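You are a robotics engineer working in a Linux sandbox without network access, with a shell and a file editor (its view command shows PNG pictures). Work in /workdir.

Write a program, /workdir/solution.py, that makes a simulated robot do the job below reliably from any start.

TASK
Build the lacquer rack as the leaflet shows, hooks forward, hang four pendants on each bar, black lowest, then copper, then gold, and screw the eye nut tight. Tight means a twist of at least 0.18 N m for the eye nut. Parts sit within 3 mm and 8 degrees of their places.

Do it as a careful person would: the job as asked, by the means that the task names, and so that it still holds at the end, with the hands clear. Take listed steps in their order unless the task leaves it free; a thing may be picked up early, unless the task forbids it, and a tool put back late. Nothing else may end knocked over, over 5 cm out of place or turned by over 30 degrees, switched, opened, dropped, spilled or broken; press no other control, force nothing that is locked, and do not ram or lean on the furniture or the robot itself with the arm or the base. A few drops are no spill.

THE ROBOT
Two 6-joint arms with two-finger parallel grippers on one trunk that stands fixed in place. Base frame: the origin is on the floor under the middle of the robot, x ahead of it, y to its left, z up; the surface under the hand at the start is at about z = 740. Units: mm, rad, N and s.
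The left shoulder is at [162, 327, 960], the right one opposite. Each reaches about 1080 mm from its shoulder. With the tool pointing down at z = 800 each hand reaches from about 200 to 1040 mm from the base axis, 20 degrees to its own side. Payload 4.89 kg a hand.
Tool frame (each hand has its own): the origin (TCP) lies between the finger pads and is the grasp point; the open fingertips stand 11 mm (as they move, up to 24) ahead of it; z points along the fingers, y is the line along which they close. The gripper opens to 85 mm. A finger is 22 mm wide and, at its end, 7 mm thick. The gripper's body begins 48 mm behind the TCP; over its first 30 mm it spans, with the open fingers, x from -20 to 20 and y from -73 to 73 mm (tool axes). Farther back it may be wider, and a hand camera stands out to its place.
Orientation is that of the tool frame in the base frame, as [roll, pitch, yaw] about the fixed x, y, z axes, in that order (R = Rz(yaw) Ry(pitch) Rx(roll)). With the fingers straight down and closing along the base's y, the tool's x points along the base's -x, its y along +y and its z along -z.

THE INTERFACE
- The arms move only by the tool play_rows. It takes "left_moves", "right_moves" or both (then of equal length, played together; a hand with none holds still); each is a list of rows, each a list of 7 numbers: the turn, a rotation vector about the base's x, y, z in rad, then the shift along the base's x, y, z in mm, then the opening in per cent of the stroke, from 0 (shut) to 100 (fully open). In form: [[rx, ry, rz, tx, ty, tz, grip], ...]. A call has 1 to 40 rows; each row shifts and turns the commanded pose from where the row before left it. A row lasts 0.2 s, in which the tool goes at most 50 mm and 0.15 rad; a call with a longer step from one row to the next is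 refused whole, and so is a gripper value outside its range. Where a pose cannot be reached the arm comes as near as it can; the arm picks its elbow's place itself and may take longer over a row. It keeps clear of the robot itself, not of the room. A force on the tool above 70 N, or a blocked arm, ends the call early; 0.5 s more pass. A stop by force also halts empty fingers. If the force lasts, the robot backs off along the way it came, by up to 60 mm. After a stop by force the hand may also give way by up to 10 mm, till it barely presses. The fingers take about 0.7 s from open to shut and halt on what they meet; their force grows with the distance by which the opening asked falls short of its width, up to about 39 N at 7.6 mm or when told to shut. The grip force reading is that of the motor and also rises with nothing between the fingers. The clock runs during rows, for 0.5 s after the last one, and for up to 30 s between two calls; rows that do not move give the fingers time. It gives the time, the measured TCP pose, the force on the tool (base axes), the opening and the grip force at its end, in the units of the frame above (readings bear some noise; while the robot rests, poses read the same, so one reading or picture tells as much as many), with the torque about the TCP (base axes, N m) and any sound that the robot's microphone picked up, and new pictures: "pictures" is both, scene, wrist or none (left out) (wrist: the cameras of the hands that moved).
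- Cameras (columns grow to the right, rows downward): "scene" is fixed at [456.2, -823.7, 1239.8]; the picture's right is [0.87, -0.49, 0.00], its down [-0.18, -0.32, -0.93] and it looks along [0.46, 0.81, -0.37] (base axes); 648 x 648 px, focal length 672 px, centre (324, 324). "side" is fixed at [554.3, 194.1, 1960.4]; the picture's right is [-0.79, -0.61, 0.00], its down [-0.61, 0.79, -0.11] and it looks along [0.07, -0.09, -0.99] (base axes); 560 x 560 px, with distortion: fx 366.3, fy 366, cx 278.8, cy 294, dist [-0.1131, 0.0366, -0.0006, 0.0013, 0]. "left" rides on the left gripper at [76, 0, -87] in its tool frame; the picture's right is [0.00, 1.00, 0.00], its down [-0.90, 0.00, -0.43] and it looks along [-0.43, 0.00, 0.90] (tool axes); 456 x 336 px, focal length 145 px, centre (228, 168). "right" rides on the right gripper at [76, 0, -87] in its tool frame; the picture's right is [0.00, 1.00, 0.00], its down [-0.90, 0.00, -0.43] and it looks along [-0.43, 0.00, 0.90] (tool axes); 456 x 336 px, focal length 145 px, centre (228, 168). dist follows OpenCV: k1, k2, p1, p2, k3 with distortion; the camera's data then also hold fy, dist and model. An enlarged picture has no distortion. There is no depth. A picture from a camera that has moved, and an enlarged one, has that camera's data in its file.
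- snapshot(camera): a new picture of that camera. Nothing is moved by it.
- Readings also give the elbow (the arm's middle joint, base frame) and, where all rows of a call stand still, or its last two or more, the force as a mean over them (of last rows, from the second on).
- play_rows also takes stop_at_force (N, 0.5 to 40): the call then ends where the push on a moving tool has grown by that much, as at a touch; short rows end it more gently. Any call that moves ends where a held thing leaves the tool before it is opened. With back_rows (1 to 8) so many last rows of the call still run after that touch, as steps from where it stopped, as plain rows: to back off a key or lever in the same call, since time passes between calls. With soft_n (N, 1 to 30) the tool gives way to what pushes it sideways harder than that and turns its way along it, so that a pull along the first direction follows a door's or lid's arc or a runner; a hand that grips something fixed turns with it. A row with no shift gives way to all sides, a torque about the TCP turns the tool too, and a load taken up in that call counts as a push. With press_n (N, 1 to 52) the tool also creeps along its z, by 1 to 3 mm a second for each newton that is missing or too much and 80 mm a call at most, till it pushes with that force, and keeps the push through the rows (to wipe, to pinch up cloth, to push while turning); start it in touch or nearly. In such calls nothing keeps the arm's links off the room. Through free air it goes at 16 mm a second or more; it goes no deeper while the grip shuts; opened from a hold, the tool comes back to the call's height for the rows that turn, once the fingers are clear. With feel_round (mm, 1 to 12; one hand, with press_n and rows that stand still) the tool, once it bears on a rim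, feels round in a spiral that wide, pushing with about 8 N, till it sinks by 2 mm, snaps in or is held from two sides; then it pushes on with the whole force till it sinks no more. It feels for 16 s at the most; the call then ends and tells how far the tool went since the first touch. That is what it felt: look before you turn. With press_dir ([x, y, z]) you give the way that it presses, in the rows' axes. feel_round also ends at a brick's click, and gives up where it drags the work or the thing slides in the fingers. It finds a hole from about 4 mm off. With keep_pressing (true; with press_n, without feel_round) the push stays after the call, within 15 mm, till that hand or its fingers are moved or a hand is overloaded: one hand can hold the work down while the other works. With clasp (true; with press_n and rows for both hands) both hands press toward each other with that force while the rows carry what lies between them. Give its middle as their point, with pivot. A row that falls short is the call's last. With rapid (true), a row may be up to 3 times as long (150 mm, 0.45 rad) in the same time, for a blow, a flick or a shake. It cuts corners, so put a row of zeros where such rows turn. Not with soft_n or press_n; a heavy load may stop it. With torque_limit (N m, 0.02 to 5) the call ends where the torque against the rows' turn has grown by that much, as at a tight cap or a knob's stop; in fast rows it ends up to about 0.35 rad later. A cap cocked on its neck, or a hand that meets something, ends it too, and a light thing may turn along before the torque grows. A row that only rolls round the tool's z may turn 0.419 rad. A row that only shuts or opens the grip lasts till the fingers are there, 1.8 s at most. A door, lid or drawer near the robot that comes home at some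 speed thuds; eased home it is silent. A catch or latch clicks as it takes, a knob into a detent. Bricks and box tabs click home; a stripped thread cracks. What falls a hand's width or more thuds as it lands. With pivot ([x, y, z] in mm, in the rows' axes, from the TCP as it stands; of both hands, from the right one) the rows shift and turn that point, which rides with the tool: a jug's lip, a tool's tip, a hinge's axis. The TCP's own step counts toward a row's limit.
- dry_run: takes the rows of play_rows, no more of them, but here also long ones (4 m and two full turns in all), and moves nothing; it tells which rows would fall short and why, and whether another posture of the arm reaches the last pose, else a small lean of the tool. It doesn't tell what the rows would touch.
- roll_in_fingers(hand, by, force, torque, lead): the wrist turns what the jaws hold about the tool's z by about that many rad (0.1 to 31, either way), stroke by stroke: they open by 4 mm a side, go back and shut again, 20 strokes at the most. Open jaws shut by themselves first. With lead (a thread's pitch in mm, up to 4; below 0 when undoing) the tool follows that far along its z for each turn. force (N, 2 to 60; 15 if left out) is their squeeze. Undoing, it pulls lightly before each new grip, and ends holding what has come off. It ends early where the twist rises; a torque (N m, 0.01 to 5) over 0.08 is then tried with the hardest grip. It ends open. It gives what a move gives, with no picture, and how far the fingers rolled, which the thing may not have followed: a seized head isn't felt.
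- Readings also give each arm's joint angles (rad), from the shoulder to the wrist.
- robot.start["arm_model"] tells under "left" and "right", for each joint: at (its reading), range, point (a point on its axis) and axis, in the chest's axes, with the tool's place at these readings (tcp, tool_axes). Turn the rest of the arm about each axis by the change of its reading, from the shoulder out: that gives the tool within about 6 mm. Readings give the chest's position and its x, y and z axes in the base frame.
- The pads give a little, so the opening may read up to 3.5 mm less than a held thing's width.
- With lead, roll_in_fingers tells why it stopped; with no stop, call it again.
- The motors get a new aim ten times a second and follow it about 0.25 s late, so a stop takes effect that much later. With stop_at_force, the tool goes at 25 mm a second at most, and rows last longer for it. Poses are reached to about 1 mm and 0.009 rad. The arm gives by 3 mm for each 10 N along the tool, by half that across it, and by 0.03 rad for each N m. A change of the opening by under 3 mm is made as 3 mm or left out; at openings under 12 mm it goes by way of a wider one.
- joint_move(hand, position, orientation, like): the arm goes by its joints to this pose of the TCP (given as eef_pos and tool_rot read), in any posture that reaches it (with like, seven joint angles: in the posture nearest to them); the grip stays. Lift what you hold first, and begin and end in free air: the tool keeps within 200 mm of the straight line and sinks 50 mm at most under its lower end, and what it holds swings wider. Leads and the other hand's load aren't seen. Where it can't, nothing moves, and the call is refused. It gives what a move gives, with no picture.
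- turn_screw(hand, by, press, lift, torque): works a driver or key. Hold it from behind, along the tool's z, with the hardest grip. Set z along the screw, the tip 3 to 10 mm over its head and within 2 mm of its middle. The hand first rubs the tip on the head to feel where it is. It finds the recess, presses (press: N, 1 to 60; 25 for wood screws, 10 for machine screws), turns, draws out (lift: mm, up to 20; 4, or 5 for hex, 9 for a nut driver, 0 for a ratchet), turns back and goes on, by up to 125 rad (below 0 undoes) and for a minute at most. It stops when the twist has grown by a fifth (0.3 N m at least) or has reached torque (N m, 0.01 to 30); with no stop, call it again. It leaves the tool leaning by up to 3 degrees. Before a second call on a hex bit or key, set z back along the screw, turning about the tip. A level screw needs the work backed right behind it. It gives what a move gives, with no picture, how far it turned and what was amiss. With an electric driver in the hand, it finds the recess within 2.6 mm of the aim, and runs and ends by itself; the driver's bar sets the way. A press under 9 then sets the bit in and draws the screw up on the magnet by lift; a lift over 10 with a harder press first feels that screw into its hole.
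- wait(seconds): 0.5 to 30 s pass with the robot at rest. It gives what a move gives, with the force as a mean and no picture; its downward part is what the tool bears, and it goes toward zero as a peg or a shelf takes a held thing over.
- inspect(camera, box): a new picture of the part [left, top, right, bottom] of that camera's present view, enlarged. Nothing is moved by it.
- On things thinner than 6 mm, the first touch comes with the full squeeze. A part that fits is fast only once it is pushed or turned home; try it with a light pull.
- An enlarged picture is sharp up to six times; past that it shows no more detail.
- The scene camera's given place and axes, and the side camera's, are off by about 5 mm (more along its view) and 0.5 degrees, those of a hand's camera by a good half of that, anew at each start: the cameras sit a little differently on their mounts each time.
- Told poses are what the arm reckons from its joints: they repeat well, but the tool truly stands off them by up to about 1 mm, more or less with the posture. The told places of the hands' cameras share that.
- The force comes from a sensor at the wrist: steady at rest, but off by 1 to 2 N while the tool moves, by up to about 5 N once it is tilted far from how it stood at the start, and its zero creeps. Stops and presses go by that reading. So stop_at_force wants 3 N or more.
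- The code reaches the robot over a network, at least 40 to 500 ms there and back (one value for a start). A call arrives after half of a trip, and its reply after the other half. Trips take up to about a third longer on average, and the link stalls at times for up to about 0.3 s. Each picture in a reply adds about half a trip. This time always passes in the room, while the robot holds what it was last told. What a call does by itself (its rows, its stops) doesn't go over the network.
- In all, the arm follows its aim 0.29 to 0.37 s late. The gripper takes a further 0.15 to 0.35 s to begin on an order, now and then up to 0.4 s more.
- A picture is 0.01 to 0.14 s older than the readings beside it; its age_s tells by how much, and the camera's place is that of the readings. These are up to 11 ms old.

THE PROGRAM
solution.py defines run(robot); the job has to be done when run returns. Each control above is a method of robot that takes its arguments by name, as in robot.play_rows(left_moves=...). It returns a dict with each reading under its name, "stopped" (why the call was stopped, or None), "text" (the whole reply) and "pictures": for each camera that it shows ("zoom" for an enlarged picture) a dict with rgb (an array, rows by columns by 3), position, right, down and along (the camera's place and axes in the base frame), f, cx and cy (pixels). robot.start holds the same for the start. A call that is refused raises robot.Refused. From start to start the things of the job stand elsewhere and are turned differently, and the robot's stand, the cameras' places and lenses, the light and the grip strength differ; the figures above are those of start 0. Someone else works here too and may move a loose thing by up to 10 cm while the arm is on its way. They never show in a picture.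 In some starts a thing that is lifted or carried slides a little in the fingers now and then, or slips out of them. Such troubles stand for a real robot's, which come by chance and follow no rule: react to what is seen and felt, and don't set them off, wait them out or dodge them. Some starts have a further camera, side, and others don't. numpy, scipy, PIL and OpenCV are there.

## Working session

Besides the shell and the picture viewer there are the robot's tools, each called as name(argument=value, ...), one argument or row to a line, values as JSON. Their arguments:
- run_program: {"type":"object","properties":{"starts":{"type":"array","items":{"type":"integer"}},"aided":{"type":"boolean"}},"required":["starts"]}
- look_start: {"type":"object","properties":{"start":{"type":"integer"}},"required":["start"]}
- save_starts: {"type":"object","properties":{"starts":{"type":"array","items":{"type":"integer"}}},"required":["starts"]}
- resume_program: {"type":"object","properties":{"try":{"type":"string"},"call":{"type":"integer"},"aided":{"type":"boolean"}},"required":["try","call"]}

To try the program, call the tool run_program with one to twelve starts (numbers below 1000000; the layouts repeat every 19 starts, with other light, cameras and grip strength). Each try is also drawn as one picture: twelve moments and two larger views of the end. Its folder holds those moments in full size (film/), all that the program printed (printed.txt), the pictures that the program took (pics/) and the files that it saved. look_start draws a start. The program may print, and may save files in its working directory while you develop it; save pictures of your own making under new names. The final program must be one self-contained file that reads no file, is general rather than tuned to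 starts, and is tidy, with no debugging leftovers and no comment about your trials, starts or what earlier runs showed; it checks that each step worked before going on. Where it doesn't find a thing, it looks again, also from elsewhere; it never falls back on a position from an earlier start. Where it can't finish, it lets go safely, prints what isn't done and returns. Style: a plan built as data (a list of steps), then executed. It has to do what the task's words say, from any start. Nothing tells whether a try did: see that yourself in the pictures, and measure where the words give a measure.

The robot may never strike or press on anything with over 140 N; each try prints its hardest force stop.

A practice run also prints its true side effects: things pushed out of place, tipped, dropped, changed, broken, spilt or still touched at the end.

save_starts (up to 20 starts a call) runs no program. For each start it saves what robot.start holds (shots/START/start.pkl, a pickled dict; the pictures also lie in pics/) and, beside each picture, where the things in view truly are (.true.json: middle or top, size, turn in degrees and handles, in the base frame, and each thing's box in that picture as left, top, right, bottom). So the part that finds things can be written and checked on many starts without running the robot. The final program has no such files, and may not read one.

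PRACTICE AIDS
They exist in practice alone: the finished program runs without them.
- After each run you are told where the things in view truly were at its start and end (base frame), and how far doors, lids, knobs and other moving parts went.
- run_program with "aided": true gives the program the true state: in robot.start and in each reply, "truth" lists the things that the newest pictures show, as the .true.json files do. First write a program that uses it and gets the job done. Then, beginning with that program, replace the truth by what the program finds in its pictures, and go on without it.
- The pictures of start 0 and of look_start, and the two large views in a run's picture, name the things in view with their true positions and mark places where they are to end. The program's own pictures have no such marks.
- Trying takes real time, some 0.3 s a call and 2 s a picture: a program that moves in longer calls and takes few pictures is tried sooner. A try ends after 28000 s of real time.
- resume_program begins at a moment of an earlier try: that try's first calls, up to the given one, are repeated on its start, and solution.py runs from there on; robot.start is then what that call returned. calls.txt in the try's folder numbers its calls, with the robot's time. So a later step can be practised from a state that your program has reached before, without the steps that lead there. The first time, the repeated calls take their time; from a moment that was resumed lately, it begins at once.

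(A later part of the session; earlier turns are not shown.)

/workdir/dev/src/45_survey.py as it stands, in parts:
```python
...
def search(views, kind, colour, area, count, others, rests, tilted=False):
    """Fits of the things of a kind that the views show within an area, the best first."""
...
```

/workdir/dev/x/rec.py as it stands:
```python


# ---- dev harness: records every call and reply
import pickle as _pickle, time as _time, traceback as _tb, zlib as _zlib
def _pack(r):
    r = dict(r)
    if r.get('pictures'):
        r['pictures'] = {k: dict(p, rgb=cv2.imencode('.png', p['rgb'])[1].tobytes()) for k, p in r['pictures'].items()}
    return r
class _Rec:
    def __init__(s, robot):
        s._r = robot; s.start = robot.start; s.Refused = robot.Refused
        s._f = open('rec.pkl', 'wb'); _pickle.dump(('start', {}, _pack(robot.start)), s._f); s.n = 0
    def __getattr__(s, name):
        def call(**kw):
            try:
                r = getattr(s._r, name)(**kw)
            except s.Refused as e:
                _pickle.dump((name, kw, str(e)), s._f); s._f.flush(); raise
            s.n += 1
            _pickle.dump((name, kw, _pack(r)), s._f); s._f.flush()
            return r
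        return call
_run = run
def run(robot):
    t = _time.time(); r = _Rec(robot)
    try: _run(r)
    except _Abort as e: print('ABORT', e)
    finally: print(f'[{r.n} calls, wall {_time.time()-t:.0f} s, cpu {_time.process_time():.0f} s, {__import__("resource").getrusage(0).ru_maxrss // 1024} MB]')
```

```bash
cd /workdir; for r in runs/030_*; do n=$(grep -n "see_held nut" $r/trace.txt | tail -1 | cut -d: -f1); [ -z "$n" ] && continue; echo "$(basename $r): $(tail -n +$((n+1)) $r/trace.txt | head -6 | grep "play\|roll" | sed -e 's/play [lr] [0-9]* {\([^}]*\)}/\1/; s/roll [lr] 0 {[^}]*}/R/; s/gap [0-9.]*//; s/the twist.*/TW/; s/\[[0-9]* /[/' | tr -s ' \n' ' ' | cut -c1-250)"; done; echo; python3 - <<'E'
import glob,re,collections
N=collections.Counter();D=collections.Counter()
for f in sorted(glob.glob('/workdir/runs/029_*/trace.txt')+glob.glob('/workdir/runs/030_*/trace.txt')):
    key=None
    for l in open(f):
        m=re.search(r'PICK (?:\w+ )?(pendant|bar|sleeve|nut|foot) \((.*?)\) \w+ (w\S+) lean(\d+).*-> \((.*?)\)',l)
        if m:
            z=int(m[2].split(',')[2]); zt=int(m[5].split(',')[2])
            key=(m[1],m[3],'slot' if z==770 else 'z%d'%(z//10*10), 'rack' if zt>790 or (m[1]=='sleeve' and zt>750) else 'bench', int(m[4])//20*20 if m[1]=='pendant' else ''); N[key]+=1; last=l
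        if 'left the tool' in l: D[key]+=1
for k in sorted(N,key=str): print(k,N[k],D[k])
E
```

```text
030_start106: [1828s] 'press': 8 (570.2,-29.5,1000.6) F (0.0,-0.7,-0.2) [1896s] R (569.3,-29.6,998.2) F (-1.4,0.9,1.8) [1960s] R (570.2,-30.0,996.3) F (-1.7,0.4,1.6) [1997s] R (570.0,-29.9,996.5) F (-1.5,0.5,1.5) TW [1998s] (570.0,-29.9,996.5) F (-1.0,0.6,1.4) 
030_start43: [1117s] 'press': 8 (524.1,30.0,1001.0) F (3.4,1.2,8.0) [1183s] R (523.5,30.2,998.7) F (0.3,0.5,-0.3) [1249s] R (523.3,29.9,996.9) F (0.7,1.0,-0.5) [1303s] R (523.4,30.0,996.0) F (0.2,0.8,-0.6) TW [1305s] (523.3,30.0,996.0) F (0.1,0.8,-0.4) 
030_start57: [998s] 'press': 8 (620.0,-22.5,1002.4) F (4.8,-0.4,0.4) [1064s] R (620.6,-23.2,998.8) F (0.5,-1.0,0.8) [1128s] R (621.1,-23.0,996.3) F (0.7,-0.1,0.2) [1181s] R (621.3,-23.3,995.6) F (0.4,-0.9,0.4) TW [1182s] (621.3,-23.3,995.6) F (0.5,-0.7,0.6) 
030_start61: [1024s] 'press': 8 (572.1,28.8,1001.6) F (1.5,-1.1,8.3) [1088s] R (572.6,28.7,998.8) F (-0.4,-0.3,-0.5) [1152s] R (572.7,28.8,997.0) F (0.0,-0.1,0.1) [1188s] R (572.0,28.7,996.5) F (-0.3,-0.3,0.2) TW [1190s] (572.0,28.7,996.5) F (-0.3,-0.3,0.3) 
030_start62: [837s] 'press': 8 (522.0,26.3,1000.5) F (1.7,-1.4,10.4) [904s] R (522.3,26.1,998.1) F (-0.1,-1.4,-0.6) [970s] R (522.0,26.1,996.6) F (0.5,-1.0,-0.8) [1024s] R (521.3,26.3,997.0) F (0.3,-1.2,-0.7) TW [1026s] (521.3,26.3,997.0) F (0.5,-1.2,-0.8) 
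030_start63: [1816s] 'press': 8 (515.5,91.9,1000.9) F (1.3,-2.8,9.8) [1881s] R (516.0,92.0,997.4) F (1.2,0.4,-1.6) [1944s] R (515.1,91.5,995.1) F (0.8,0.6,-1.6) [1981s] R (515.9,91.9,994.4) F (0.3,-0.2,-1.6) TW [1982s] (515.9,91.9,994.5) F (0.3,-0.4,-1.4) 
030_start64: [920s] 'press': 8 (501.2,-72.5,1001.1) F (-2.3,1.5,9.9) [988s] R (501.1,-72.3,997.5) F (-0.2,-0.9,-1.0) [1053s] R (501.4,-72.3,995.1) F (-0.5,-1.4,-1.2) [1089s] R (500.7,-71.9,994.2) F (-0.5,-0.9,-1.2) TW [1090s] (500.7,-71.9,994.2) F (-0.4,-1.1,-1.6
030_start65: [829s] 'press': 8 (499.7,-22.9,1000.9) F (0.7,-2.5,11.6) [896s] R (501.1,-23.0,1000.0) F (-0.2,-0.9,-0.7) [963s] R (500.3,-23.7,997.6) F (0.2,-0.1,-0.1) [1000s] R (500.6,-22.9,997.0) F (0.0,-0.5,-0.1) TW [1001s] (500.6,-22.9,996.9) F (0.0,-0.8,-0.1) 
030_start67: [786s] 'press': 8 (576.4,-120.5,1001.7) F (4.1,-0.5,1.9) [851s] R (576.8,-120.5,998.2) F (0.0,0.0,0.4) [914s] R (576.1,-121.1,996.3) F (-0.2,0.3,0.5) [955s] R (576.8,-121.0,995.8) F (0.3,0.6,0.4) TW [956s] (576.8,-121.0,995.8) F (0.4,0.3,0.9) 
030_start69: [1939s] 'press': 8 (481.5,28.0,999.7) F (-2.8,-1.2,9.0) [2004s] R (480.6,28.9,997.0) F (-1.4,-0.2,-0.4) [2066s] R (480.4,28.0,993.9) F (-1.6,-0.8,-0.3) [2110s] R (480.5,28.3,993.0) F (-1.3,-0.2,-0.1) TW [2111s] (480.5,28.3,993.0) F (-1.2,-0.3,-0.1) 
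030_start89: [1359s] 'press': 8 (575.0,-120.9,1000.6) F (0.1,1.4,9.9) [1425s] R (574.7,-121.4,997.0) F (0.0,0.6,-0.3) [1488s] R (574.7,-121.0,994.6) F (0.2,0.4,0.0) [1525s] R (574.8,-121.1,994.5) F (0.0,1.0,-0.2) TW [1526s] (574.8,-121.1,994.5) F (0.0,0.7,-0.3) 

('bar', 'w22', 'z740', 'bench', '') 35 1
('bar', 'w22', 'z740', 'rack', '') 74 3
('bar', 'w5', 'z740', 'bench', '') 28 1
('bar', 'w5', 'z750', 'bench', '') 1 0
('foot', 'w8', 'z740', 'bench', '') 28 4
('nut', 'w26', 'z740', 'bench', '') 6 0
('nut', 'w26', 'z740', 'rack', '') 23 1
('nut', 'w26', 'z750', 'bench', '') 27 1
('nut', 'w26', 'z960', 'rack', '') 2 0
('nut', 'wNone', 'z750', 'bench', '') 36 4
('pendant', 'w50', 'slot', 'bench', 0) 2 0
('pendant', 'w50', 'slot', 'rack', 0) 283 18
('pendant', 'w50', 'z740', 'bench', 0) 1 0
('pendant', 'w50', 'z740', 'bench', 20) 3 1
('pendant', 'w50', 'z740', 'bench', 40) 1 0
('pendant', 'w50', 'z740', 'rack', 20) 8 1
('pendant', 'w50', 'z740', 'rack', 40) 3 0
('pendant', 'w50', 'z760', 'bench', 0) 2 0
('pendant', 'w50', 'z760', 'rack', 0) 1 0
('pendant', 'w50', 'z760', 'rack', 20) 2 0
('pendant', 'w50', 'z770', 'bench', 0) 1 0
('sleeve', 'w26', 'z740', 'bench', '') 9 1
('sleeve', 'w26', 'z740', 'rack', '') 78 3
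('sleeve', 'w26', 'z750', 'rack', '') 5 0
```

```bash
cd /workdir && cat dev/build.sh && ls dev/src && wc -l dev/src/*.py && ls runs | tail -30
```

```text
cd /workdir; if [ "$1" = final ]; then cat dev/src/*.py > solution.py; else cat dev/src/*.py dev/x/trace.py dev/x/rec.py "$@" > solution.py; fi; python3 -c "import ast;ast.parse(open('/workdir/solution.py').read())"; wc -l solution.py
00_head.py
10_geometry.py
20_shapes.py
30_camera.py
40_fit.py
45_survey.py
50_world.py
55_space.py
60_moves.py
70_arm.py
80_job.py
    16 dev/src/00_head.py
   111 dev/src/10_geometry.py
   171 dev/src/20_shapes.py
   176 dev/src/30_camera.py
   124 dev/src/40_fit.py
   205 dev/src/45_survey.py
   287 dev/src/50_world.py
   154 dev/src/55_space.py
   292 dev/src/60_moves.py
   111 dev/src/70_arm.py
   576 dev/src/80_job.py
  2223 total
028_start0
028_start12
028_start4
029_start106
029_start38
029_start43
029_start48
029_start52
029_start53
029_start54
029_start55
029_start56
029_start58
029_start59
029_start60
030_start106
030_start43
030_start57
030_start61
030_start62
030_start63
030_start64
030_start65
030_start66
030_start67
030_start69
030_start89
031_start12
031_start5
031_start9
```

```bash
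cd /workdir && cat dev/src/00_head.py dev/src/10_geometry.py dev/src/20_shapes.py dev/src/30_camera.py
```

```text
"""Builds the lacquer rack."""
import collections
import contextlib
import functools
import heapq
import itertools
import math
from dataclasses import dataclass, field, replace

import cv2
import numpy as np
from scipy import ndimage
from scipy.spatial import ConvexHull, cKDTree
from scipy.spatial.transform import Rotation
from scipy.stats import qmc

# ---------------------------------------------------------------- geometry

TABLE = 740.0
X, Y, Z = np.eye(3)
HANDS = ("left", "right")
SIDE = {"left": 1.0, "right": -1.0}
OTHER = {"left": "right", "right": "left"}


def vec(*values):
    return np.array(values, float)


def unit(v):
    return v / np.linalg.norm(v, axis=-1, keepdims=True)


def turn(axis, degrees):
    return Rotation.from_rotvec(np.radians(degrees) * unit(np.asarray(axis, float))).as_matrix()


def angle(a, b):
    """The angle between two directions, in degrees."""
    return float(np.degrees(np.arccos(np.clip(unit(a) @ unit(b), -1, 1))))


def heading(v):
    return float(np.degrees(np.arctan2(v[1], v[0])))


def wrap(degrees):
    return (degrees + 180) % 360 - 180


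def tool(yaw=0.0, lean=0.0, roll=0.0):
    """Fingers down and leaning towards the heading `yaw`; with no roll the camera is underneath."""
    return turn(Z, yaw) @ turn(Y, -lean) @ np.diag([-1.0, 1.0, -1.0]) @ turn(Z, roll)


class Pose:
    """A rigid frame. `a @ b` chains two frames and `a @ points` maps points out of the frame."""

    def __init__(self, p=(0, 0, 0), R=None):
        self.p = np.array(p, float)
        self.R = np.eye(3) if R is None else np.array(R, float)

    def __matmul__(self, other):
        if isinstance(other, Pose):
            return Pose(self.p + self.R @ other.p, self.R @ other.R)
        return np.asarray(other, float) @ self.R.T + self.p

    def __add__(self, shift):
        return Pose(self.p + shift, self.R)

    def inverse(self):
        return Pose(-self.R.T @ self.p, self.R.T)

    def nudged(self, step):
        """Shifted by step[:3] and turned by the rotation vector step[3:], both in outer axes."""
        return Pose(self.p + step[:3], Rotation.from_rotvec(step[3:]).as_matrix() @ self.R)

    def step_to(self, other):
        return np.r_[other.p - self.p, Rotation.from_matrix(other.R @ self.R.T).as_rotvec()]


def flat(x, y, yaw=0.0, z=TABLE):
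    return Pose((x, y, z), turn(Z, yaw))


# ---------------------------------------------------------------- the arms

UPPER_ARM, FOREARM, WRIST_SIDE, WRIST_STEP, HAND_LENGTH = 425.0, 392.0, 134.0, 100.0, 242.1
ARM_BASE = {hand: vec(60, 420 * SIDE[hand], 960) for hand in HANDS}
TRUNK_FRONT, TRUNK_SIDE = 150.0, 330.0
SHOULDER_FRONT, SHOULDER_SIDE = 215.0, 200.0
JOINT_LOW = vec(-2.85, -1.55, 0.22, -1.05, 0.35, -2.95)
JOINT_HIGH = vec(2.85, 1.85, 2.75, 4.65, 2.79, 2.95)


def arm_posture(hand, pose, slack=0.0):
    """Joint angles and the places of elbow and wrist joints for a tool pose, or None out of reach."""
    mirror = vec(1, -SIDE[hand], 1)
    base = ARM_BASE["right"]
    along, across = pose.R[:, 2] * mirror, pose.R[:, 0] * mirror
    wrist = pose.p * mirror - HAND_LENGTH * along - base
    radius = math.hypot(wrist[0], wrist[1])
    if radius < 2 * WRIST_SIDE:
        return None
    q1 = math.atan2(wrist[1], wrist[0]) - math.asin(WRIST_SIDE / radius)
    out, side = vec(math.cos(q1), math.sin(q1), 0), vec(-math.sin(q1), math.cos(q1), 0)
    q5 = math.acos(min(1, max(-1, along @ side)))
    pitch = math.atan2(-along @ out, -along[2])
    step = math.cos(pitch) * out - math.sin(pitch) * Z
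    knee = wrist - WRIST_STEP * step
    far, high = knee @ out, knee[2]
    bend = (far ** 2 + high ** 2 - UPPER_ARM ** 2 - FOREARM ** 2) / (2 * UPPER_ARM * FOREARM)
    if abs(bend) > 1:
        return None
    q3 = math.acos(bend)
    q2 = math.atan2(far, high) - math.atan2(FOREARM * math.sin(q3), UPPER_ARM + FOREARM * bend)
    q6 = math.atan2(np.cross(step, along) @ across, -step @ across)
    joints = vec(q1, q2, q3, q2 + q3 - pitch, q5, q6)
    if (joints < JOINT_LOW - slack).any() or (joints > JOINT_HIGH + slack).any():
        return None
    elbow = UPPER_ARM * (math.sin(q2) * out + math.cos(q2) * Z)
    return joints, (np.array([elbow, knee - WRIST_SIDE * side, knee, wrist]) + base) * mirror


def fingertip(gap):
    """How far the fingertips stand ahead of the TCP at an opening."""
    return math.sqrt(57.1 ** 2 - (gap / 2 - 4.9) ** 2) - 32.3


# ---------------------------------------------------------------- shapes

def box(xs, ys, zs):
    return np.array([(x, y, z) for x in xs for y in ys for z in zs], float)


def bevelled(x, y, low, high, bevel):
    """A box round the z axis with its edges taken off."""
    return np.vstack([box((a - x, x - a), (b - y, y - b), (low + c, high - c)) for a, b, c in bevel * (1 - np.eye(3))])


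def circle(radius, z=0.0, count=20):
    a = np.arange(count) * 2 * np.pi / count
    return np.c_[radius * np.cos(a), radius * np.sin(a), np.full(count, z)]


def turned(*profile):
    """A body of revolution about z from (radius, height) pairs."""
    return np.vstack([circle(radius, z) for radius, z in profile])


class Piece:
    """A convex body, given by its corners."""

    def __init__(self, corners):
        hull = ConvexHull(corners)
        self.corners = corners[hull.vertices]
        self.faces = corners[hull.simplices]
        self.planes = np.unique(hull.equations.round(4), axis=0)
        # Each edge, with the planes of the two faces that meet in it.
        face, corner = np.nonzero(hull.neighbors > np.arange(len(hull.neighbors))[:, None])
        self.edges = corners[hull.simplices[face[:, None], (corner[:, None] + (1, 2)) % 3]]
        self.sides = hull.equations[np.c_[face, hull.neighbors[face, corner]]]
        self.middle = (self.corners.min(0) + self.corners.max(0)) / 2
        self.radius = np.linalg.norm(self.corners - self.middle, axis=1).max()

    def distance(self, points):
        """A lower bound of each point's distance from the body, below zero inside it."""
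        return (points @ self.planes[:, :3].T + self.planes[:, 3]).max(-1)

    def crosses(self, eye, points, reach):
        """Whether the lines from `eye` to `reach` times as far as each point pass through the body."""
        slope = (points - eye) @ self.planes[:, :3].T
        meet = -(self.planes[:, :3] @ eye + self.planes[:, 3]) / np.where(slope == 0, 1e-12, slope)
        enter = np.where(slope < 0, meet, 0).max(1)
        leave = np.where(slope >= 0, meet, reach).min(1)
        return enter < np.minimum(leave, reach)

    def contour(self, eye):
        """The edges that bound the body as seen from `eye`."""
        facing = self.sides @ np.r_[eye, 1] > 0
        return self.edges[facing[:, 0] != facing[:, 1]]

    def skin(self, spacing):
        points = []
        for face in self.faces:
            n = int(np.linalg.norm(face - face[[1, 2, 0]], axis=1).max() / spacing * 1.5) + 1
            i, j = np.triu_indices(n + 1)
            points.append(np.c_[i, j - i, n - j] / n @ face)
        return np.vstack(points)


def thin_out(points, spacing):
    return points[np.unique(np.round(points / spacing).astype(int), axis=0, return_index=True)[1]]


class Shape:
    """Convex pieces of one colour, further pieces of other colours, and the rims of through holes."""

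    def __init__(self, coloured, other=(), holes=()):
        self.coloured = [Piece(c) for c in coloured]
        self.pieces = self.coloured + [Piece(c) for c in other]
        self.holes = holes
        self.corners = np.vstack([piece.corners for piece in self.pieces])
        self.low = np.array([piece.corners.min(0) for piece in self.pieces])
        self.high = np.array([piece.corners.max(0) for piece in self.pieces])

    def distance(self, points, limit=20.0):
        """A lower bound of the distance to the nearest of the points, told up to a limit."""
        points = points[((points > self.low.min(0) - limit) & (points < self.high.max(0) + limit)).all(1)]
        for piece, low, high in zip(self.pieces, self.low, self.high):
            if limit <= 0 or not len(points):
                break
            near = points[((points > low - limit) & (points < high + limit)).all(1)]
            if len(near):
                limit = min(limit, piece.distance(near).min())
        return limit

    def skin(self):
        return thin_out(np.vstack([piece.skin(3.0) for piece in self.pieces]), 3.0)

    def hides(self, pose, eye, points, reach=1.0):
        back = pose.inverse()
        eye, points = back @ eye, back @ points
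        rays, hidden = unit(points - eye), np.zeros(len(points), bool)
        for piece in self.pieces:
            to_middle = piece.middle - eye
            near = to_middle @ to_middle - (rays @ to_middle) ** 2 < piece.radius ** 2
            if near.any():
                hidden[near] |= piece.crosses(eye, points[near], reach)
        return hidden


# Every part's frame has x forward and z up, as the part sits in the finished rack.
PLATE_TOP, POST_TOP, STUD_TOP = 16.0, 224.0, 238.0
SLEEVE_LENGTH, HUB_HEIGHT = 54.0, 16.0
HOOKS = (-37.5, 37.5, -112.5, 112.5)   # in an order that keeps a bar balanced
HOOK_LINE = ((4, 10), (10, 10), (19, 2.7), (33, 14))
PENDANT_RADIUS, EYE_HEIGHT = 25.0, 8.0
HUNG = vec(19.8, 0, -10)
SLOTS = np.arange(-90.0, 91, 36)
SLOT_HEIGHT = 30.0
NUT_RADIUS, RING_RADIUS, RING_WIRE, RING_HEIGHT = 13.0, 13.5, 2.65, 28.8


def hook_pieces():
    return [np.vstack([box([x], (y - 2.5, y + 2.5), (z - 1.2, z + 1.2)) for x, z in ends])
            for y in HOOKS for ends in zip(HOOK_LINE, HOOK_LINE[1:])]


def ring_pieces():
    wire = circle(RING_WIRE, count=10) + (0, RING_RADIUS, 0)
    cuts = [wire @ turn(X, a).T + RING_HEIGHT * Z for a in np.arange(-60, 241, 25)]
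    return [np.vstack(pair) for pair in zip(cuts, cuts[1:])]


DISC = turned((PENDANT_RADIUS - 0.4, -1.5), (PENDANT_RADIUS - 0.4, 1.5))[:, [2, 0, 1]]
EYE = (circle(1.0, count=12) * (6.6, 8.0, 0))[:, [2, 0, 1]] + EYE_HEIGHT * Z
PLATE = box((-30, 80), (-80, 80), (0.5, PLATE_TOP - 0.5))
STAND = box((-106, 106), (-30, 30), (0, 20))
POST = [np.vstack([box((-4, 4), (-8, 8), (PLATE_TOP, POST_TOP - 7)), box((-3, 3), (-3, 3), [POST_TOP])]),
        turned((3, POST_TOP), (3, STUD_TOP))]
SHAPES = {
    "foot": Shape([PLATE], POST),
    "post": Shape(POST),
    "sleeve": Shape([turned((13, 0), (13, SLEEVE_LENGTH))]),
    "bar": Shape([bevelled(4, 122.5, 3.3, 14.3, 1.2), bevelled(11, 14, 0, HUB_HEIGHT, 0.4)], hook_pieces()),
    "pendant": Shape([DISC], holes=[EYE]),
    "nut": Shape([turned((NUT_RADIUS, 0), (NUT_RADIUS, 13.3), (9.5, 17))] + ring_pieces()),
    "stand": Shape([STAND]),
    "stocked stand": Shape([STAND], [DISC + (x, 0, SLOT_HEIGHT) for x in SLOTS]),
}


@functools.lru_cache(maxsize=None)
def hand_shape(gap):
    """The gripper with its camera at an opening, in the tool frame."""
    inner, tip = gap / 2, fingertip(gap)
    elbow_y, elbow_z = np.interp(gap, (0, 85), (55.5, 62.0)), np.interp(gap, (0, 42, 85), (-64.0, -75.0, -88.0))
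    finger = [
        np.vstack([box((-11, 11), (inner, inner + 7), (tip - 37.5, tip - 3)), box((-8, 8), (inner, inner + 7), [tip])]),
        np.vstack([box((-8, 8), (inner + 7, inner + 10), [tip - 5]),
                   box((-13.5, 13.5), (inner + 2, inner + 15), [tip - 34])]),
        np.vstack([box((-13.5, 13.5), (inner + 2, inner + 15), [tip - 34]),
                   box((-13.5, 13.5), (inner + 2, inner + 32), (tip - 47, tip - 56))]),
        np.vstack([box((-19.5, 19.5), (inner + 2, inner + 14), (tip - 39, tip - 50)),
                   box((-19.5, 19.5), (7, 20), (-72, -84))]),
        np.vstack([box((-13.5, 13.5), (inner + 20, inner + 32), (tip - 47, tip - 56)),
                   box((-13.5, 13.5), (elbow_y - 7, elbow_y + 7), (elbow_z - 7, elbow_z + 7))]),
        np.vstack([box((-13.5, 13.5), (elbow_y - 7, elbow_y + 7), (elbow_z - 7, elbow_z + 7)),
                   box((-13.5, 13.5), (24, 37), (-77, -91))]),
    ]
    body = [np.vstack([box((-14, 14), (-15, 15), [-48]), box((-30, 30), (-38, 38), (-76, -103))]),
            turned((38.5, -100), (40, -150)),
            box((-56, -30), (-16, 16), (-121, -82))]
    camera = [box((-14, 14), (-15, 15), (-30, -1)) @ turn(Y, -25.5).T + (76, 0, -87),
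              box((30, 90), (-15, 15), (-128, -106))]
    return Shape(finger + [c * (1, -1, 1) for c in finger] + body, camera)


# ---------------------------------------------------------------- the hand cameras

PICTURE_SIZE = vec(456, 336)
NOMINAL_MOUNT = Pose((76.3, 0, -87.1), unit(np.array([[0, 1, 0], [-0.9028, 0, -0.43], [-0.43, 0, 0.9028]])).T)
MOUNT_SPREAD = vec(2.5, 2.5, 2.5, 0.005, 0.005, 0.005)
# Stretches of the open gripper's outline as its camera sees it (one side, tool frame).
GRIPPER_OUTLINE = np.array([
    [[10.9, 42.47, 7.6], [11.1, 48.11, 7.67]], [[-2.65, 41.91, 9.1], [8.22, 41.66, 8.53]],
    [[-9.09, 41.95, -24.59], [-8.3, 41.57, 3.71]], [[14.12, 46.82, 1.45], [14.15, 46.82, -3.68]],
    [[10.46, 53.24, -8.19], [10.51, 53.27, -24.43]], [[19.78, 16.54, -64.41], [19.57, 29.49, -49.26]],
    [[14.17, 7.9, -50.71], [14.03, 13.88, -50.64]], [[14.05, 1.67, -52.2], [14.21, 6.58, -50.96]],
    [[12.5, 16.03, -52.54], [12.85, 18.78, -54.21]], [[12.7, 19.44, -54.58], [12.44, 21.42, -56.4]]])

RED, YELLOW, LIGHT = range(3)
# A colour is a product of ramps (channel, value that counts for nothing, value that counts in full).
COLOURS = {
    "wood": [(RED, -0.09, -0.05), (RED, 0.10, 0.06), (YELLOW, -0.17, -0.11), (YELLOW, 0.17, 0.11), (LIGHT, -0.9, -0.6)],
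    "green": [(RED, -0.2, -0.5), (YELLOW, -0.35, -0.15)],
    "slate": [(RED, -0.08, -0.17), (RED, -0.5, -0.38), (YELLOW, -0.18, -0.32), (YELLOW, -0.75, -0.55),
              (LIGHT, 0.15, -0.1)],
    "white": [(RED, -0.38, -0.28), (YELLOW, -0.08, -0.22), (YELLOW, -0.65, -0.48), (LIGHT, -0.8, -0.3)],
    "steel": [(RED, -0.5, -0.38), (RED, 0.0, -0.08), (YELLOW, -0.05, -0.18)],
    "gold": [(RED, -0.25, -0.12), (RED, 0.3, 0.17), (YELLOW, 0.08, 0.3)],
    "copper": [(RED, 0.12, 0.3)],
    "black": [(LIGHT, -0.75, -1.15), (RED, 0.25, 0.12), (YELLOW, 0.2, 0.05)],
    "grey": [(RED, -0.03, -0.12), (RED, -0.5, -0.38), (YELLOW, -0.12, -0.28), (YELLOW, -0.8, -0.62),
             (LIGHT, 0.25, 0.0)],
    "salmon": [(RED, 0.06, 0.16), (LIGHT, -0.1, 0.1)],
    "glare": [(RED, -0.3, -0.2), (YELLOW, -0.25, -0.15), (LIGHT, 0.2, 0.32)],
    "brown": [(RED, -0.06, 0.02), (YELLOW, -0.35, -0.2), (LIGHT, -0.3, -0.6)],
}
# Glossy lacquer that faces the light takes on other colours.
SHEENS = {"black": ("grey",), "copper": ("salmon", "glare"), "gold": ("glare",)}


def shades(colour):
    """The sets of colours that a thing of a colour may show."""
    return [(colour,)] + [(colour, *SHEENS.get(colour, ()))] * (colour in SHEENS)


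def sample(image, pixels):
    """The image between its pixels; `pixels` has any shape that ends in (column, row)."""
    spots = pixels.reshape(-1, 2).astype(np.float32)
    rows = np.resize(spots, (len(spots) // 1024 + 1, 1024, 2))
    values = cv2.remap(image, rows, None, cv2.INTER_LINEAR, borderMode=cv2.BORDER_REPLICATE)
    return values.reshape(-1, *image.shape[2:])[:len(spots)].reshape(*pixels.shape[:-1], *image.shape[2:])


def ramp(value, low, high):
    return np.clip((value - low) / (high - low), 0, 1)


@functools.lru_cache(maxsize=None)
def scatter(dimensions, count):
    """Evenly spread points in a ball of radius 2.5, the first at its middle."""
    points = qmc.Halton(dimensions, scramble=False).random(count * 2 ** max(dimensions - 2, 1)) * 2 - 1
    return 2.5 * np.vstack([np.zeros(dimensions), points[np.linalg.norm(points, axis=1) < 1][:count]])


def log_colours(rgb):
    """Redness, yellowness and brightness, as logarithms."""
    red, green, blue = np.log(np.moveaxis(rgb, -1, 0) + 5)
    return np.stack([red - green, green - blue, (red + green + blue) / 3], -1)


class View:
    """One picture of a hand camera, with the camera's frame and the hand that stands in its way."""

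    def __init__(self, picture, camera, hand_pose=None, gap=85, bench=None):
        self.rgb = cv2.GaussianBlur(picture["rgb"].astype(np.float32), (0, 0), 0.6)
        self.focal = picture["f"]
        self.centre = vec(picture["cx"], picture["cy"]) - 0.5
        self.camera, self.hand_pose, self.hand, self.bench = camera, hand_pose, hand_shape(round(gap)), bench

    def project(self, points):
        local = (points - self.camera.p) @ self.camera.R
        return local[..., :2] / np.maximum(local[..., 2:], 1e-3) * self.focal + self.centre

    def frames(self, pixels, border=1.0):
        return ((pixels >= border) & (pixels <= PICTURE_SIZE - 1 - border)).all(-1)

    def behind_hand(self, points):
        back = self.hand_pose.inverse()
        eye, points = back @ self.camera.p, back @ points
        return np.any([piece.crosses(eye, points, 0.99) for piece in self.hand.coloured], 0)

    def tint(self):
        """Each pixel's colour against that of the bare bench."""
        colours = log_colours(self.rgb) - self.bench.astype(np.float32)
        burnt_out = (self.rgb[..., :2] > 243) & (self.rgb[..., 2:] < 225)
        colours[..., :2] = np.where(burnt_out, np.maximum(colours[..., :2], 0), colours[..., :2])
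        wood = (np.abs(colours) < (0.06, 0.12, 0.8)).all(-1)
        if wood.mean() > 0.1:
            colours[..., 2] -= np.median(colours[wood, 2])
        return colours

    def likeness(self, *colours):
        """How much each pixel looks like any of some colours, from 0 to 1."""
        ramps = [[ramp(self.tint[..., channel], *ends) for channel, *ends in COLOURS[colour]] for colour in colours]
        return np.max([np.prod(factors, 0) for factors in ramps], 0)

    def silhouette(self, bodies, grow):
        """A mask of convex bodies, each given by its corners, grown by some pixels."""
        mask = np.zeros(self.rgb.shape[:2], np.float32)
        for corners in bodies:
            if ((corners - self.camera.p) @ self.camera.R[:, 2]).min() > 1:
                pixels = np.clip(self.project(corners), -9000, 9000)
                cv2.fillConvexPoly(mask, cv2.convexHull(pixels.round().astype(np.int32)), 1.0)
        return cv2.dilate(mask, np.ones((2 * grow + 1, 2 * grow + 1), np.uint8))

    def depths(self, points):
        """For each pixel, the distance of the farthest of some points near it, or zero."""
        pixels, picture = self.project(points), np.zeros(self.rgb.shape[:2], np.float32)
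        inside = self.frames(pixels)
        columns, rows = np.rint(pixels[inside]).astype(int).T
        np.maximum.at(picture, (rows, columns), np.linalg.norm(points[inside] - self.camera.p, axis=1))
        return cv2.dilate(picture, np.ones((9, 9), np.uint8))

    def hand_mask(self):
        return self.silhouette([self.hand_pose @ piece.corners for piece in self.hand.coloured], 2)

    def shows(self, points):
        """Pixels of far points, and whether each is in the picture and clear of the hand."""
        pixels = self.project(points)
        return pixels, self.frames(pixels) & (sample(self.hand_mask, pixels) < 0.5)


def calibrate_mount(picture):
    """The camera's place on the hand, from the outline of the open gripper, and the share of it that was seen."""
    points, tangents = [], []
    for mirror in (1, -1):
        for a, b in GRIPPER_OUTLINE * (1, mirror, 1):
            n = max(3, int(np.linalg.norm(b - a) / 1.5))
            points.append(a + (np.arange(n)[:, None] + 0.5) / n * (b - a))
            tangents.append(np.tile(unit(b - a) * mirror, (n, 1)))
    points, tangents = np.vstack(points), np.vstack(tangents)
    view = View(picture, NOMINAL_MOUNT)
    grey = view.rgb.mean(2)
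    normals = unit(view.project(points + 0.01 * tangents) - view.project(points))[:, ::-1] * (1, -1)

    def project(offset):
        """The outline's pixels; the seventh number widens it, as blur and exposure do."""
        view.camera = NOMINAL_MOUNT.nudged(offset[:6] * MOUNT_SPREAD)
        return view.project(points) + 0.3 * offset[6] * normals

    def contrast(offset, width):
        pixels = project(offset)
        outside, inside = sample(grey, pixels + width * normals), sample(grey, pixels - width * normals)
        return np.minimum((outside - inside) / (outside + inside + 20), 0.35).mean()

    offset = np.zeros(7)
    for spread, width in ((1.3, 7), (0.3, 3)):
        trials = offset + spread * scatter(3, 1200) @ np.eye(3, 7)
        offset = max(trials, key=lambda trial: contrast(trial, width))
    for reach in (6, 4, 2.5, 2, 1.5):
        pixels = project(offset)
        steps = np.arange(-reach - 1, reach + 1.01, 0.25)
        profile = sample(grey, pixels[:, None] + steps[:, None] * normals[:, None])
        rise, steps = profile[:, 8:] - profile[:, :-8], steps[4:-4]
        strength = rise / (profile[:, 8:] + profile[:, :-8] + 20)
        rise = rise * (np.abs(steps - steps[strength.argmax(1), None]) <= 1.51)
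        peak = np.maximum(rise - rise.max(1, keepdims=True) / 2, 0)
        edges = pixels + normals * (peak @ steps / (peak.sum(1) + 1e-9))[:, None]
        trust = ramp(strength.max(1), 0.05, 0.18)
        for _ in range(4):
            miss, *others = [((project(offset + d) - edges) * normals).sum(1) for d in 1e-3 * np.eye(8, 7, -1)]
            slopes = (np.array(others) - miss).T / 1e-3
            weights = trust / (1 + (3 * miss / reach) ** 2) ** 2 * (2 / reach) ** 2
            offset = offset - np.linalg.solve(slopes.T @ (slopes * weights[:, None]) + np.eye(7),
                                              slopes.T @ (weights * miss) + offset)
    return NOMINAL_MOUNT.nudged(offset[:6] * MOUNT_SPREAD), float(np.mean(trust * (np.abs(miss) < 1)))
```

```bash
cd /workdir && cat dev/src/40_fit.py dev/src/45_survey.py
```

```text
# ---------------------------------------------------------------- fitting a shape to pictures

CLEAR_MATCH, GOOD_MATCH, FAIR_MATCH, POOR_MATCH = 0.7, 0.6, 0.5, 0.35
OPPONENT = np.array([[0.33, 0.33, 0.33], [1.6, -1.6, 0], [0.5, 0.9, -1.4]], np.float32)


def freedoms(frame=None, **spread):
    """Ways in which a pose may be off, as rows (shift, turn): x, y, z in mm and rx, ry, rz in degrees."""
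    axes = np.eye(3) if frame is None else frame
    rows = [np.r_[size * axes[:, "xyz".index(name)], 0, 0, 0] if len(name) == 1 else
            np.r_[0, 0, 0, np.radians(size) * axes[:, "xyz".index(name[1])]] for name, size in spread.items()]
    return np.array(rows)


def outline(shape, pose, view, others=()):
    """The visible outline: its points, their outward normals in the picture, and which are of the shape's colour."""
    eye = pose.inverse() @ view.camera.p
    loops = [(piece.contour(eye), piece.middle, 1, piece in shape.coloured) for piece in shape.pieces]
    loops += [(np.stack([rim, np.roll(rim, 1, 0)], 1), rim.mean(0), -1, True) for rim in shape.holes]
    found = []
    for edges, middle, outward, coloured in loops:
        if not len(edges):
            continue
        ends = np.clip(view.project(pose @ edges), -600, 1000)
        run = np.r_[0, np.cumsum(np.linalg.norm(ends[:, 1] - ends[:, 0], axis=1) + 1e-6)]
        spacing = max(2.0, run[-1] / 220)
        where = np.interp(np.arange(spacing / 2, run[-1], spacing), run, np.arange(len(run)))
        a, b = edges[where.astype(int)].transpose(1, 0, 2)
        normal = unit(np.cross(b - a, a - eye))
        normal *= outward * np.sign(((a - middle) * normal).sum(1))[:, None]
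        found.append(np.c_[a + (where % 1)[:, None] * (b - a), normal, np.full((len(a), 2), (coloured, outward))])
    found = np.vstack(found)
    found = found[view.frames(view.project(pose @ found[:, :3]), 3)]
    points, normals = pose @ found[:, :3], found[:, 3:6] @ pose.R.T
    beside = points + 0.4 * normals
    hidden = shape.hides(pose, view.camera.p, beside, 10.0) & (found[:, 7] > 0) | view.behind_hand(beside)
    for other, place in others:
        hidden |= other.hides(place, view.camera.p, beside, 0.99)
    return points[~hidden], unit(normals @ view.camera.R[:, :2])[~hidden], found[~hidden, 6] > 0


def edge_profile(view, colour, points, normals, coloured, steps):
    """The strength of colour edges along each normal, and how well each suits the rim of that colour."""
    lines = view.project(points)[:, None] + steps[:, None] * normals[:, None]
    shift = normals[:, None]
    strength = np.linalg.norm((sample(view.rgb, lines + shift) - sample(view.rgb, lines - shift)) @ OPPONENT.T, axis=-1)
    strength /= (sample(view.rgb, lines + 4 * shift) + sample(view.rgb, lines - 4 * shift)).mean(-1) / 2 + 15
    masks = [view.likeness(*shade) for shade in shades(colour)]
    suits = [(0.2 + 0.8 * sample(mask, lines - 1.5 * shift)) * (1 - 0.6 * sample(mask, lines + 2 * shift))
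             for mask in masks]
    suits = np.where(coloured[:, None], np.max(suits, 0), 0.6)
    return strength, suits * ramp(strength, 0.04, 0.22) * view.frames(lines)


@dataclass
class Fit:
    pose: Pose
    match: float = 0.0   # how much of the outline of the shape's colour lies on suitable edges
    extra: float = 0.0   # the same for the other pieces
    count: int = 0       # how many points of the outline were in view
    worst: float = 0.0   # the match in the worst view

    @property
    def score(self):
        return self.match + self.extra / 2


def clearly_best(expected, other):
    """The expected fit, unless another is clearly better."""
    return other if other.match > expected.match + 0.05 else expected


def fit(shape, colour, pose, views, free, others=()):
    """Moves a pose within its freedoms till the shape's outline lies on the edges in the views."""
    start, offset, result = pose, np.zeros(len(free)), Fit(pose)
    for scale in (1.0, 0.45, 0.2, 0.08, 0, 0):
        pose, rows = start.nudged(offset @ free), []
        for view in views:
            points, normals, coloured = outline(shape, pose, view, others)
            if coloured.sum() >= 8:
                moved = points + 0.01 * (free[:, None, :3] + np.cross(free[:, None, 3:], points - pose.p))
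                slopes = ((view.project(moved) - view.project(points)) * normals).sum(-1).T / 0.01
                rows.append((view, points, normals, coloured, slopes))
        if not rows:
            return Fit(start)
        if scale:
            trials = scale * scatter(len(free), 700)
            score = np.zeros(len(trials))
            for view, points, normals, coloured, slopes in rows:
                swing = scale * np.linalg.norm(slopes, axis=1)
                reach = int(min(2.5 * swing.max(), 150)) + 2
                _, table = edge_profile(view, colour, points, normals, coloured, np.arange(-reach, reach + 1.0))
                slack = 0.08 * len(free) * np.median(swing)
                table = ndimage.maximum_filter1d(table, 2 * int(slack / 2) + 1)
                table = ndimage.gaussian_filter1d(table, 0.5 + slack / 2)
                index = np.clip(np.rint(slopes @ trials.T).astype(int) + reach, 0, 2 * reach)
                score += np.take_along_axis(table, index, 1).sum(0)
            offset = offset + trials[np.argmax(score * (1 - 0.01 * ((offset + trials) ** 2).sum(1)))]
            continue
        steps, gathered = np.arange(-3, 3.01, 0.25), []
        for view, points, normals, coloured, slopes in rows:
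            strength, table = edge_profile(view, colour, points, normals, coloured, steps)
            best = np.argmax(table * np.sqrt(strength) * np.exp(-steps ** 2 / 12), 1)
            strength = strength * (np.abs(steps - steps[best, None]) <= 1.01)
            peak = np.maximum(strength - 0.7 * strength.max(1, keepdims=True), 0)
            miss = peak @ steps / (peak.sum(1) + 1e-9)
            gathered.append(np.c_[miss, table[np.arange(len(best)), best], coloured, slopes])
        miss, trust, coloured, slopes = np.split(np.vstack(gathered), (1, 2, 3), 1)
        # One more unknown widens the whole outline, as blur and exposure do.
        slopes, step = np.c_[slopes, np.ones(len(slopes))], np.zeros(len(free) + 1)
        for _ in range(4):
            left = miss[:, 0] - slopes @ step
            weights = trust[:, 0] / (1 + (left / 1.5) ** 2) ** 2 * min(1, 60 / len(left))
            step += np.linalg.solve(slopes.T @ (slopes * weights[:, None]) + np.eye(len(step)),
                                    slopes.T @ (weights * left) - np.r_[offset, 0] - step)
        offset = offset + step[:-1]
        hits, coloured = trust[:, 0] * ramp(np.abs(left), 2.5, 1.0), coloured[:, 0] > 0
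        each = np.split(hits, np.cumsum([len(part) for part in gathered])[:-1])
        result = Fit(start.nudged(offset @ free), match=hits[coloured].mean(), count=int(coloured.sum()),
                     extra=hits[~coloured].sum() / (np.sum(~coloured) + 5) / 0.6,
                     worst=min((part.sum() + 5) / (len(part) + 10) for part in each))
    return result


# ---------------------------------------------------------------- finding things on the bench

CELL = 2.5
BENCH = np.array([[(x, y, TABLE) for y in np.arange(-660, 660, CELL)] for x in np.arange(200, 1200, CELL)])


@dataclass
class Rest:
    """A way in which a kind of thing lies."""
    pose: Pose            # the thing's frame when its middle is over the origin, at yaw zero
    yaw_step: float       # how finely its top view must be turned to find it
    twins: tuple = (0,)   # turns that give nearly the same top view
    level: bool = True    # whether it needs nothing to lean on


def leaning(slope):
    height = 1.5 + PENDANT_RADIUS * math.sin(math.radians(slope))
    return Rest(Pose(height * Z, turn(Y, slope - 90)), 30, (0, 180), False)


# The first rest of each kind is the one in which it is laid out.
RESTS = {
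    "stocked stand": [Rest(Pose(), 6)],
    "foot": [Rest(Pose((-25, 0, 0)), 6, (0, 180))],
    "bar": [Rest(pose, 3, (0, 180))
            for pose in (Pose(), Pose((8, 0, 11), turn(Y, -90)), Pose(HUB_HEIGHT * Z, turn(X, 180)))],
    "sleeve": [Rest(Pose(), 360), Rest(Pose((-27, 0, 13), turn(Y, 90)), 15)],
    "nut": [Rest(Pose((-17, 0, 16.5), turn(Y, 108.6)), 30, tuple(range(0, 360, 45))),
            Rest(Pose(), 360, (0, 45, 90, 135))],
    "pendant": [Rest(Pose(1.5 * Z, turn(Y, -90)), 360), Rest(Pose(PENDANT_RADIUS * Z), 12), leaning(35), leaning(68)],
}
SPINS = [Pose(R=turn(Z, yaw)) for yaw in range(0, 360, 15)]
# The turns that leave a kind of thing looking the same.
TWINS = {"foot": SPINS[:1], "bar": SPINS[:1], "pendant": SPINS[::12], "nut": SPINS[::12],
         "sleeve": SPINS + [Pose(SLEEVE_LENGTH * Z, turn(X, 180)) @ spin for spin in SPINS]}
ROUND_AXIS = {"pendant": "x", "nut": "z"}
PENDANT_TINTS = {"black": (0.03, -0.15, -1.75), "copper": (0.53, 0.27, -0.85), "gold": (0.11, 0.62, -0.68)}


def unrolled(kind, pose):
    """The pose that the grips refer to: that of a nut that lies is rolled about its own axis till the ring is level."""
    if kind == "nut" and pose.R[2, 2] < 0.9:
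        return pose @ Pose(R=turn(Z, np.degrees(np.arctan(pose.R[2, 1] / pose.R[2, 0]))))
    return pose


def levelled(kind, pose):
    """The nearest pose in which a thing rests on level ground."""
    pose = unrolled(kind, pose)
    ups = [pose.R @ twin.R @ rest.pose.R[2] for rest in RESTS[kind] if rest.level for twin in TWINS[kind]]
    ups += [unit(Z - pose.R[2, 0] * pose.R[:, 0] + 1e-9)] * (kind == "pendant")
    up, middle = max(ups, key=lambda up: up[2]), SHAPES[kind].pieces[0].middle
    R = turn(np.cross(up, Z) + 1e-9, angle(up, Z)) @ pose.R
    return Pose(pose @ middle - R @ middle, R)


def within(place, radius):
    """The part of the bench round a place."""
    return np.linalg.norm((BENCH - place)[..., :2], axis=-1) < radius


def bench_colour(views):
    """The commonest colour that a camera sees in the bench's plane."""
    seen = []
    for view in views:
        pixels, shown = view.shows(BENCH[100:320:4, 80:-80:4].reshape(-1, 3))
        seen.append(log_colours(sample(view.rgb, pixels[shown])))
    seen = np.vstack(seen)
    seen = seen[(seen[:, RED] > 0.03) & (seen[:, YELLOW] > 0.15)]
    near = (np.abs(seen - np.median(seen, 0)) < (0.08, 0.15, 1.0)).all(1)
    return np.median(seen[near], 0)


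def top_view(views, measure, height, bodies=()):
    """A measure of the views' pixels as seen from above, at a height over the bench, past some known bodies."""
    points = BENCH + height * Z
    total, weight = np.zeros((2, *BENCH.shape[:2]), np.float32)
    for view in views:
        pixels, shown = view.shows(points)
        shown = shown * (1 - sample(view.silhouette(bodies, 2), pixels))
        steep = shown * np.abs(unit(points - view.camera.p)[..., 2]) ** 4
        total += steep * sample(measure(view), pixels)
        weight += steep
    return total / (weight + 0.02)


def like(*colours):
    return lambda view: view.likeness(*colours)


def not_wood(view):
    return cv2.dilate(1 - view.likeness("wood"), np.ones((3, 3), np.uint8))


def peaks(picture, least, count):
    """The cells of the highest peaks of a map of the bench."""
    cells = np.argwhere((picture == ndimage.maximum_filter(picture, 11)) & (picture > least))
    return sorted(map(tuple, cells), key=lambda cell: -picture[cell])[:count]


def likely_places(views, kind, colours, rest, area, count, others=()):
    """The places (x, y, yaw) within an area where the top view looks most like a thing at rest."""
    bodies = [rest.pose @ piece.corners for piece in SHAPES[kind].coloured]
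    corners, colours = np.vstack(bodies), [*colours, *PENDANT_TINTS] if kind == "stocked stand" else colours
    height = (corners[:, 2].max() + corners[:, 2].min()) / 2
    known = [pose @ piece.corners for shape, pose in others for piece in shape.coloured]
    picture = top_view(views, like(*colours), height, [body for body in known if body[:, 2].max() > TABLE + height + 3])
    half = int(np.linalg.norm(corners[:, :2], axis=1).max() / CELL) + 8
    best, yaws = np.zeros((2, *picture.shape))
    for yaw in np.arange(0, 180, rest.yaw_step):
        stamp = np.zeros((2 * half + 1, 2 * half + 1), np.uint8)
        for body in bodies:
            cells = (body @ turn(Z, yaw).T)[:, 1::-1] / CELL + half
            cv2.fillConvexPoly(stamp, cv2.convexHull((cells * 16).astype(np.int32)), 1, shift=4)
        away = ndimage.distance_transform_edt(stamp == 0)
        around = (away > 2) & (away < 7)
        score = area * cv2.filter2D(picture, -1, stamp / stamp.sum() - around / around.sum())
        yaws[score > best], best = yaw, np.maximum(best, score)
    return [(*BENCH[cell][:2], yaws[cell]) for cell in peaks(best, 0.08, count)]


def nearest_views(views, place):
    """The four views that show a place best from above."""
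    views = [view for view in views if view.frames(view.project(place), -20) and unit(view.camera.p - place)[2] > 0.5]
    return sorted(views, key=lambda view: np.linalg.norm(view.camera.p - place) / view.focal)[:4]


def resting_freedoms(kind, pose, spread, tilted=False):
    """The ways in which a thing that rests may be off by about `spread` mm."""
    swing = np.degrees(spread / np.linalg.norm(SHAPES[kind].corners @ pose.R[:2].T, axis=1).max())
    free = [freedoms(x=spread, y=spread)]
    if kind != "sleeve" or abs(pose.R[2, 2]) < 0.9:
        free.append(freedoms(rz=swing))
    if kind == "nut" and pose.R[2, 2] < 0.9:
        free.append(freedoms(pose.R, rz=10))
    if tilted:
        free += [freedoms(z=spread), freedoms(pose.R, rx=swing, ry=2 * spread, rz=swing)]
    return np.vstack(free)


def slot_freedoms(pose):
    return freedoms(pose.R, x=1.5, y=2, z=0.5, rx=3, ry=2)


def search(views, kind, colour, area, count, others, rests, tilted=False):
    """Fits of the things of a kind that the views show within an area, the best first."""
    found, distinct = [], []
    for rest, shade in itertools.product(rests, shades(colour)):
        for x, y, yaw in likely_places(views, kind, shade, rest, area, count, others):
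            seeing = nearest_views(views, vec(x, y, TABLE + 15))
            for pose in (flat(x, y, yaw + twin) @ rest.pose for twin in rest.twins):
                found.append(fit(SHAPES[kind], colour, pose, seeing, resting_freedoms(kind, pose, 4.0, tilted), others))
    for one in sorted(found, key=lambda one: -one.score):
        skin = one.pose @ SHAPES[kind].skin
        if tilted or all(SHAPES[kind].distance(other.pose.inverse() @ skin) > 0 for other in distinct):
            distinct.append(one)
    return distinct


def best_spin(views, kind, colour, pose, free, others):
    """The best fit of a thing whose turn about its own round axis isn't known."""
    if kind not in ROUND_AXIS:
        return fit(SHAPES[kind], colour, pose, views, free, others)
    axis = ROUND_AXIS[kind]
    free = np.vstack([free, freedoms(pose.R, **{"r" + axis: 8})])
    spins = [Pose(R=turn(np.eye(3)["xyz".index(axis)], spin)) for spin in range(0, 360, 30)]
    fits = [fit(SHAPES[kind], colour, pose @ spin, views, free, others) for spin in spins]
    most = max(one.count for one in fits)
    return max(fits, key=lambda one: one.match * (one.count + most))


def can_lie(kind, found, others):
    """Whether a fit stays out of the bench and some other things, and touches one of them or is very clear."""
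    skin = found.pose @ SHAPES[kind].skin
    gap = min([skin[:, 2].min() - TABLE] + [shape.distance(place.inverse() @ skin, 30.0) for shape, place in others])
    return -4 < gap < (30 if found.match > CLEAR_MATCH else 6)


def search_fallen(views, kind, colour, area, others):
    """Fits of a thing that may lie any way up, on the bench or on something low."""
    rests = [replace(rest, pose=rest.pose + lift * Z) for rest in RESTS[kind] for lift in (0, 9, 18)]
    found = [one for one in search(views, kind, colour, area, 2, others, rests, True) if can_lie(kind, one, others)]
    return [best_spin(views, kind, colour, one.pose, resting_freedoms(kind, one.pose, 1.2, True), others)
            for one in found[:3]]


def pendant_colour(views, pose):
    """The colour of the pendant that stands in a slot, or None if none is seen there."""
    face = np.array([(0, y, z) for y in (-19, -15, -11, 11, 15, 19) for z in range(0, 17, 4) if math.hypot(y, z) < 22])
    seen = [np.zeros((0, 3))]
    for view in views:
        ray = unit(pose.inverse() @ view.camera.p)
        if abs(ray[0]) > 0.2 and ray[2] > 0.6:
            pixels, shown = view.shows(pose @ face)
            shown &= ~SHAPES["pendant"].hides(pose @ Pose(36 * np.sign(ray[0]) * X), view.camera.p, pose @ face)
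            seen.append(sample(view.tint, pixels[shown]))
    seen = np.vstack(seen)
    if len(seen) < 10:
        return None
    misses = {colour: np.linalg.norm((np.median(seen, 0) - tint) * (1, 0.7, 0.35))
              for colour, tint in PENDANT_TINTS.items()}
    colour = min(misses, key=misses.get)
    return colour if misses[colour] < 0.27 else None
```

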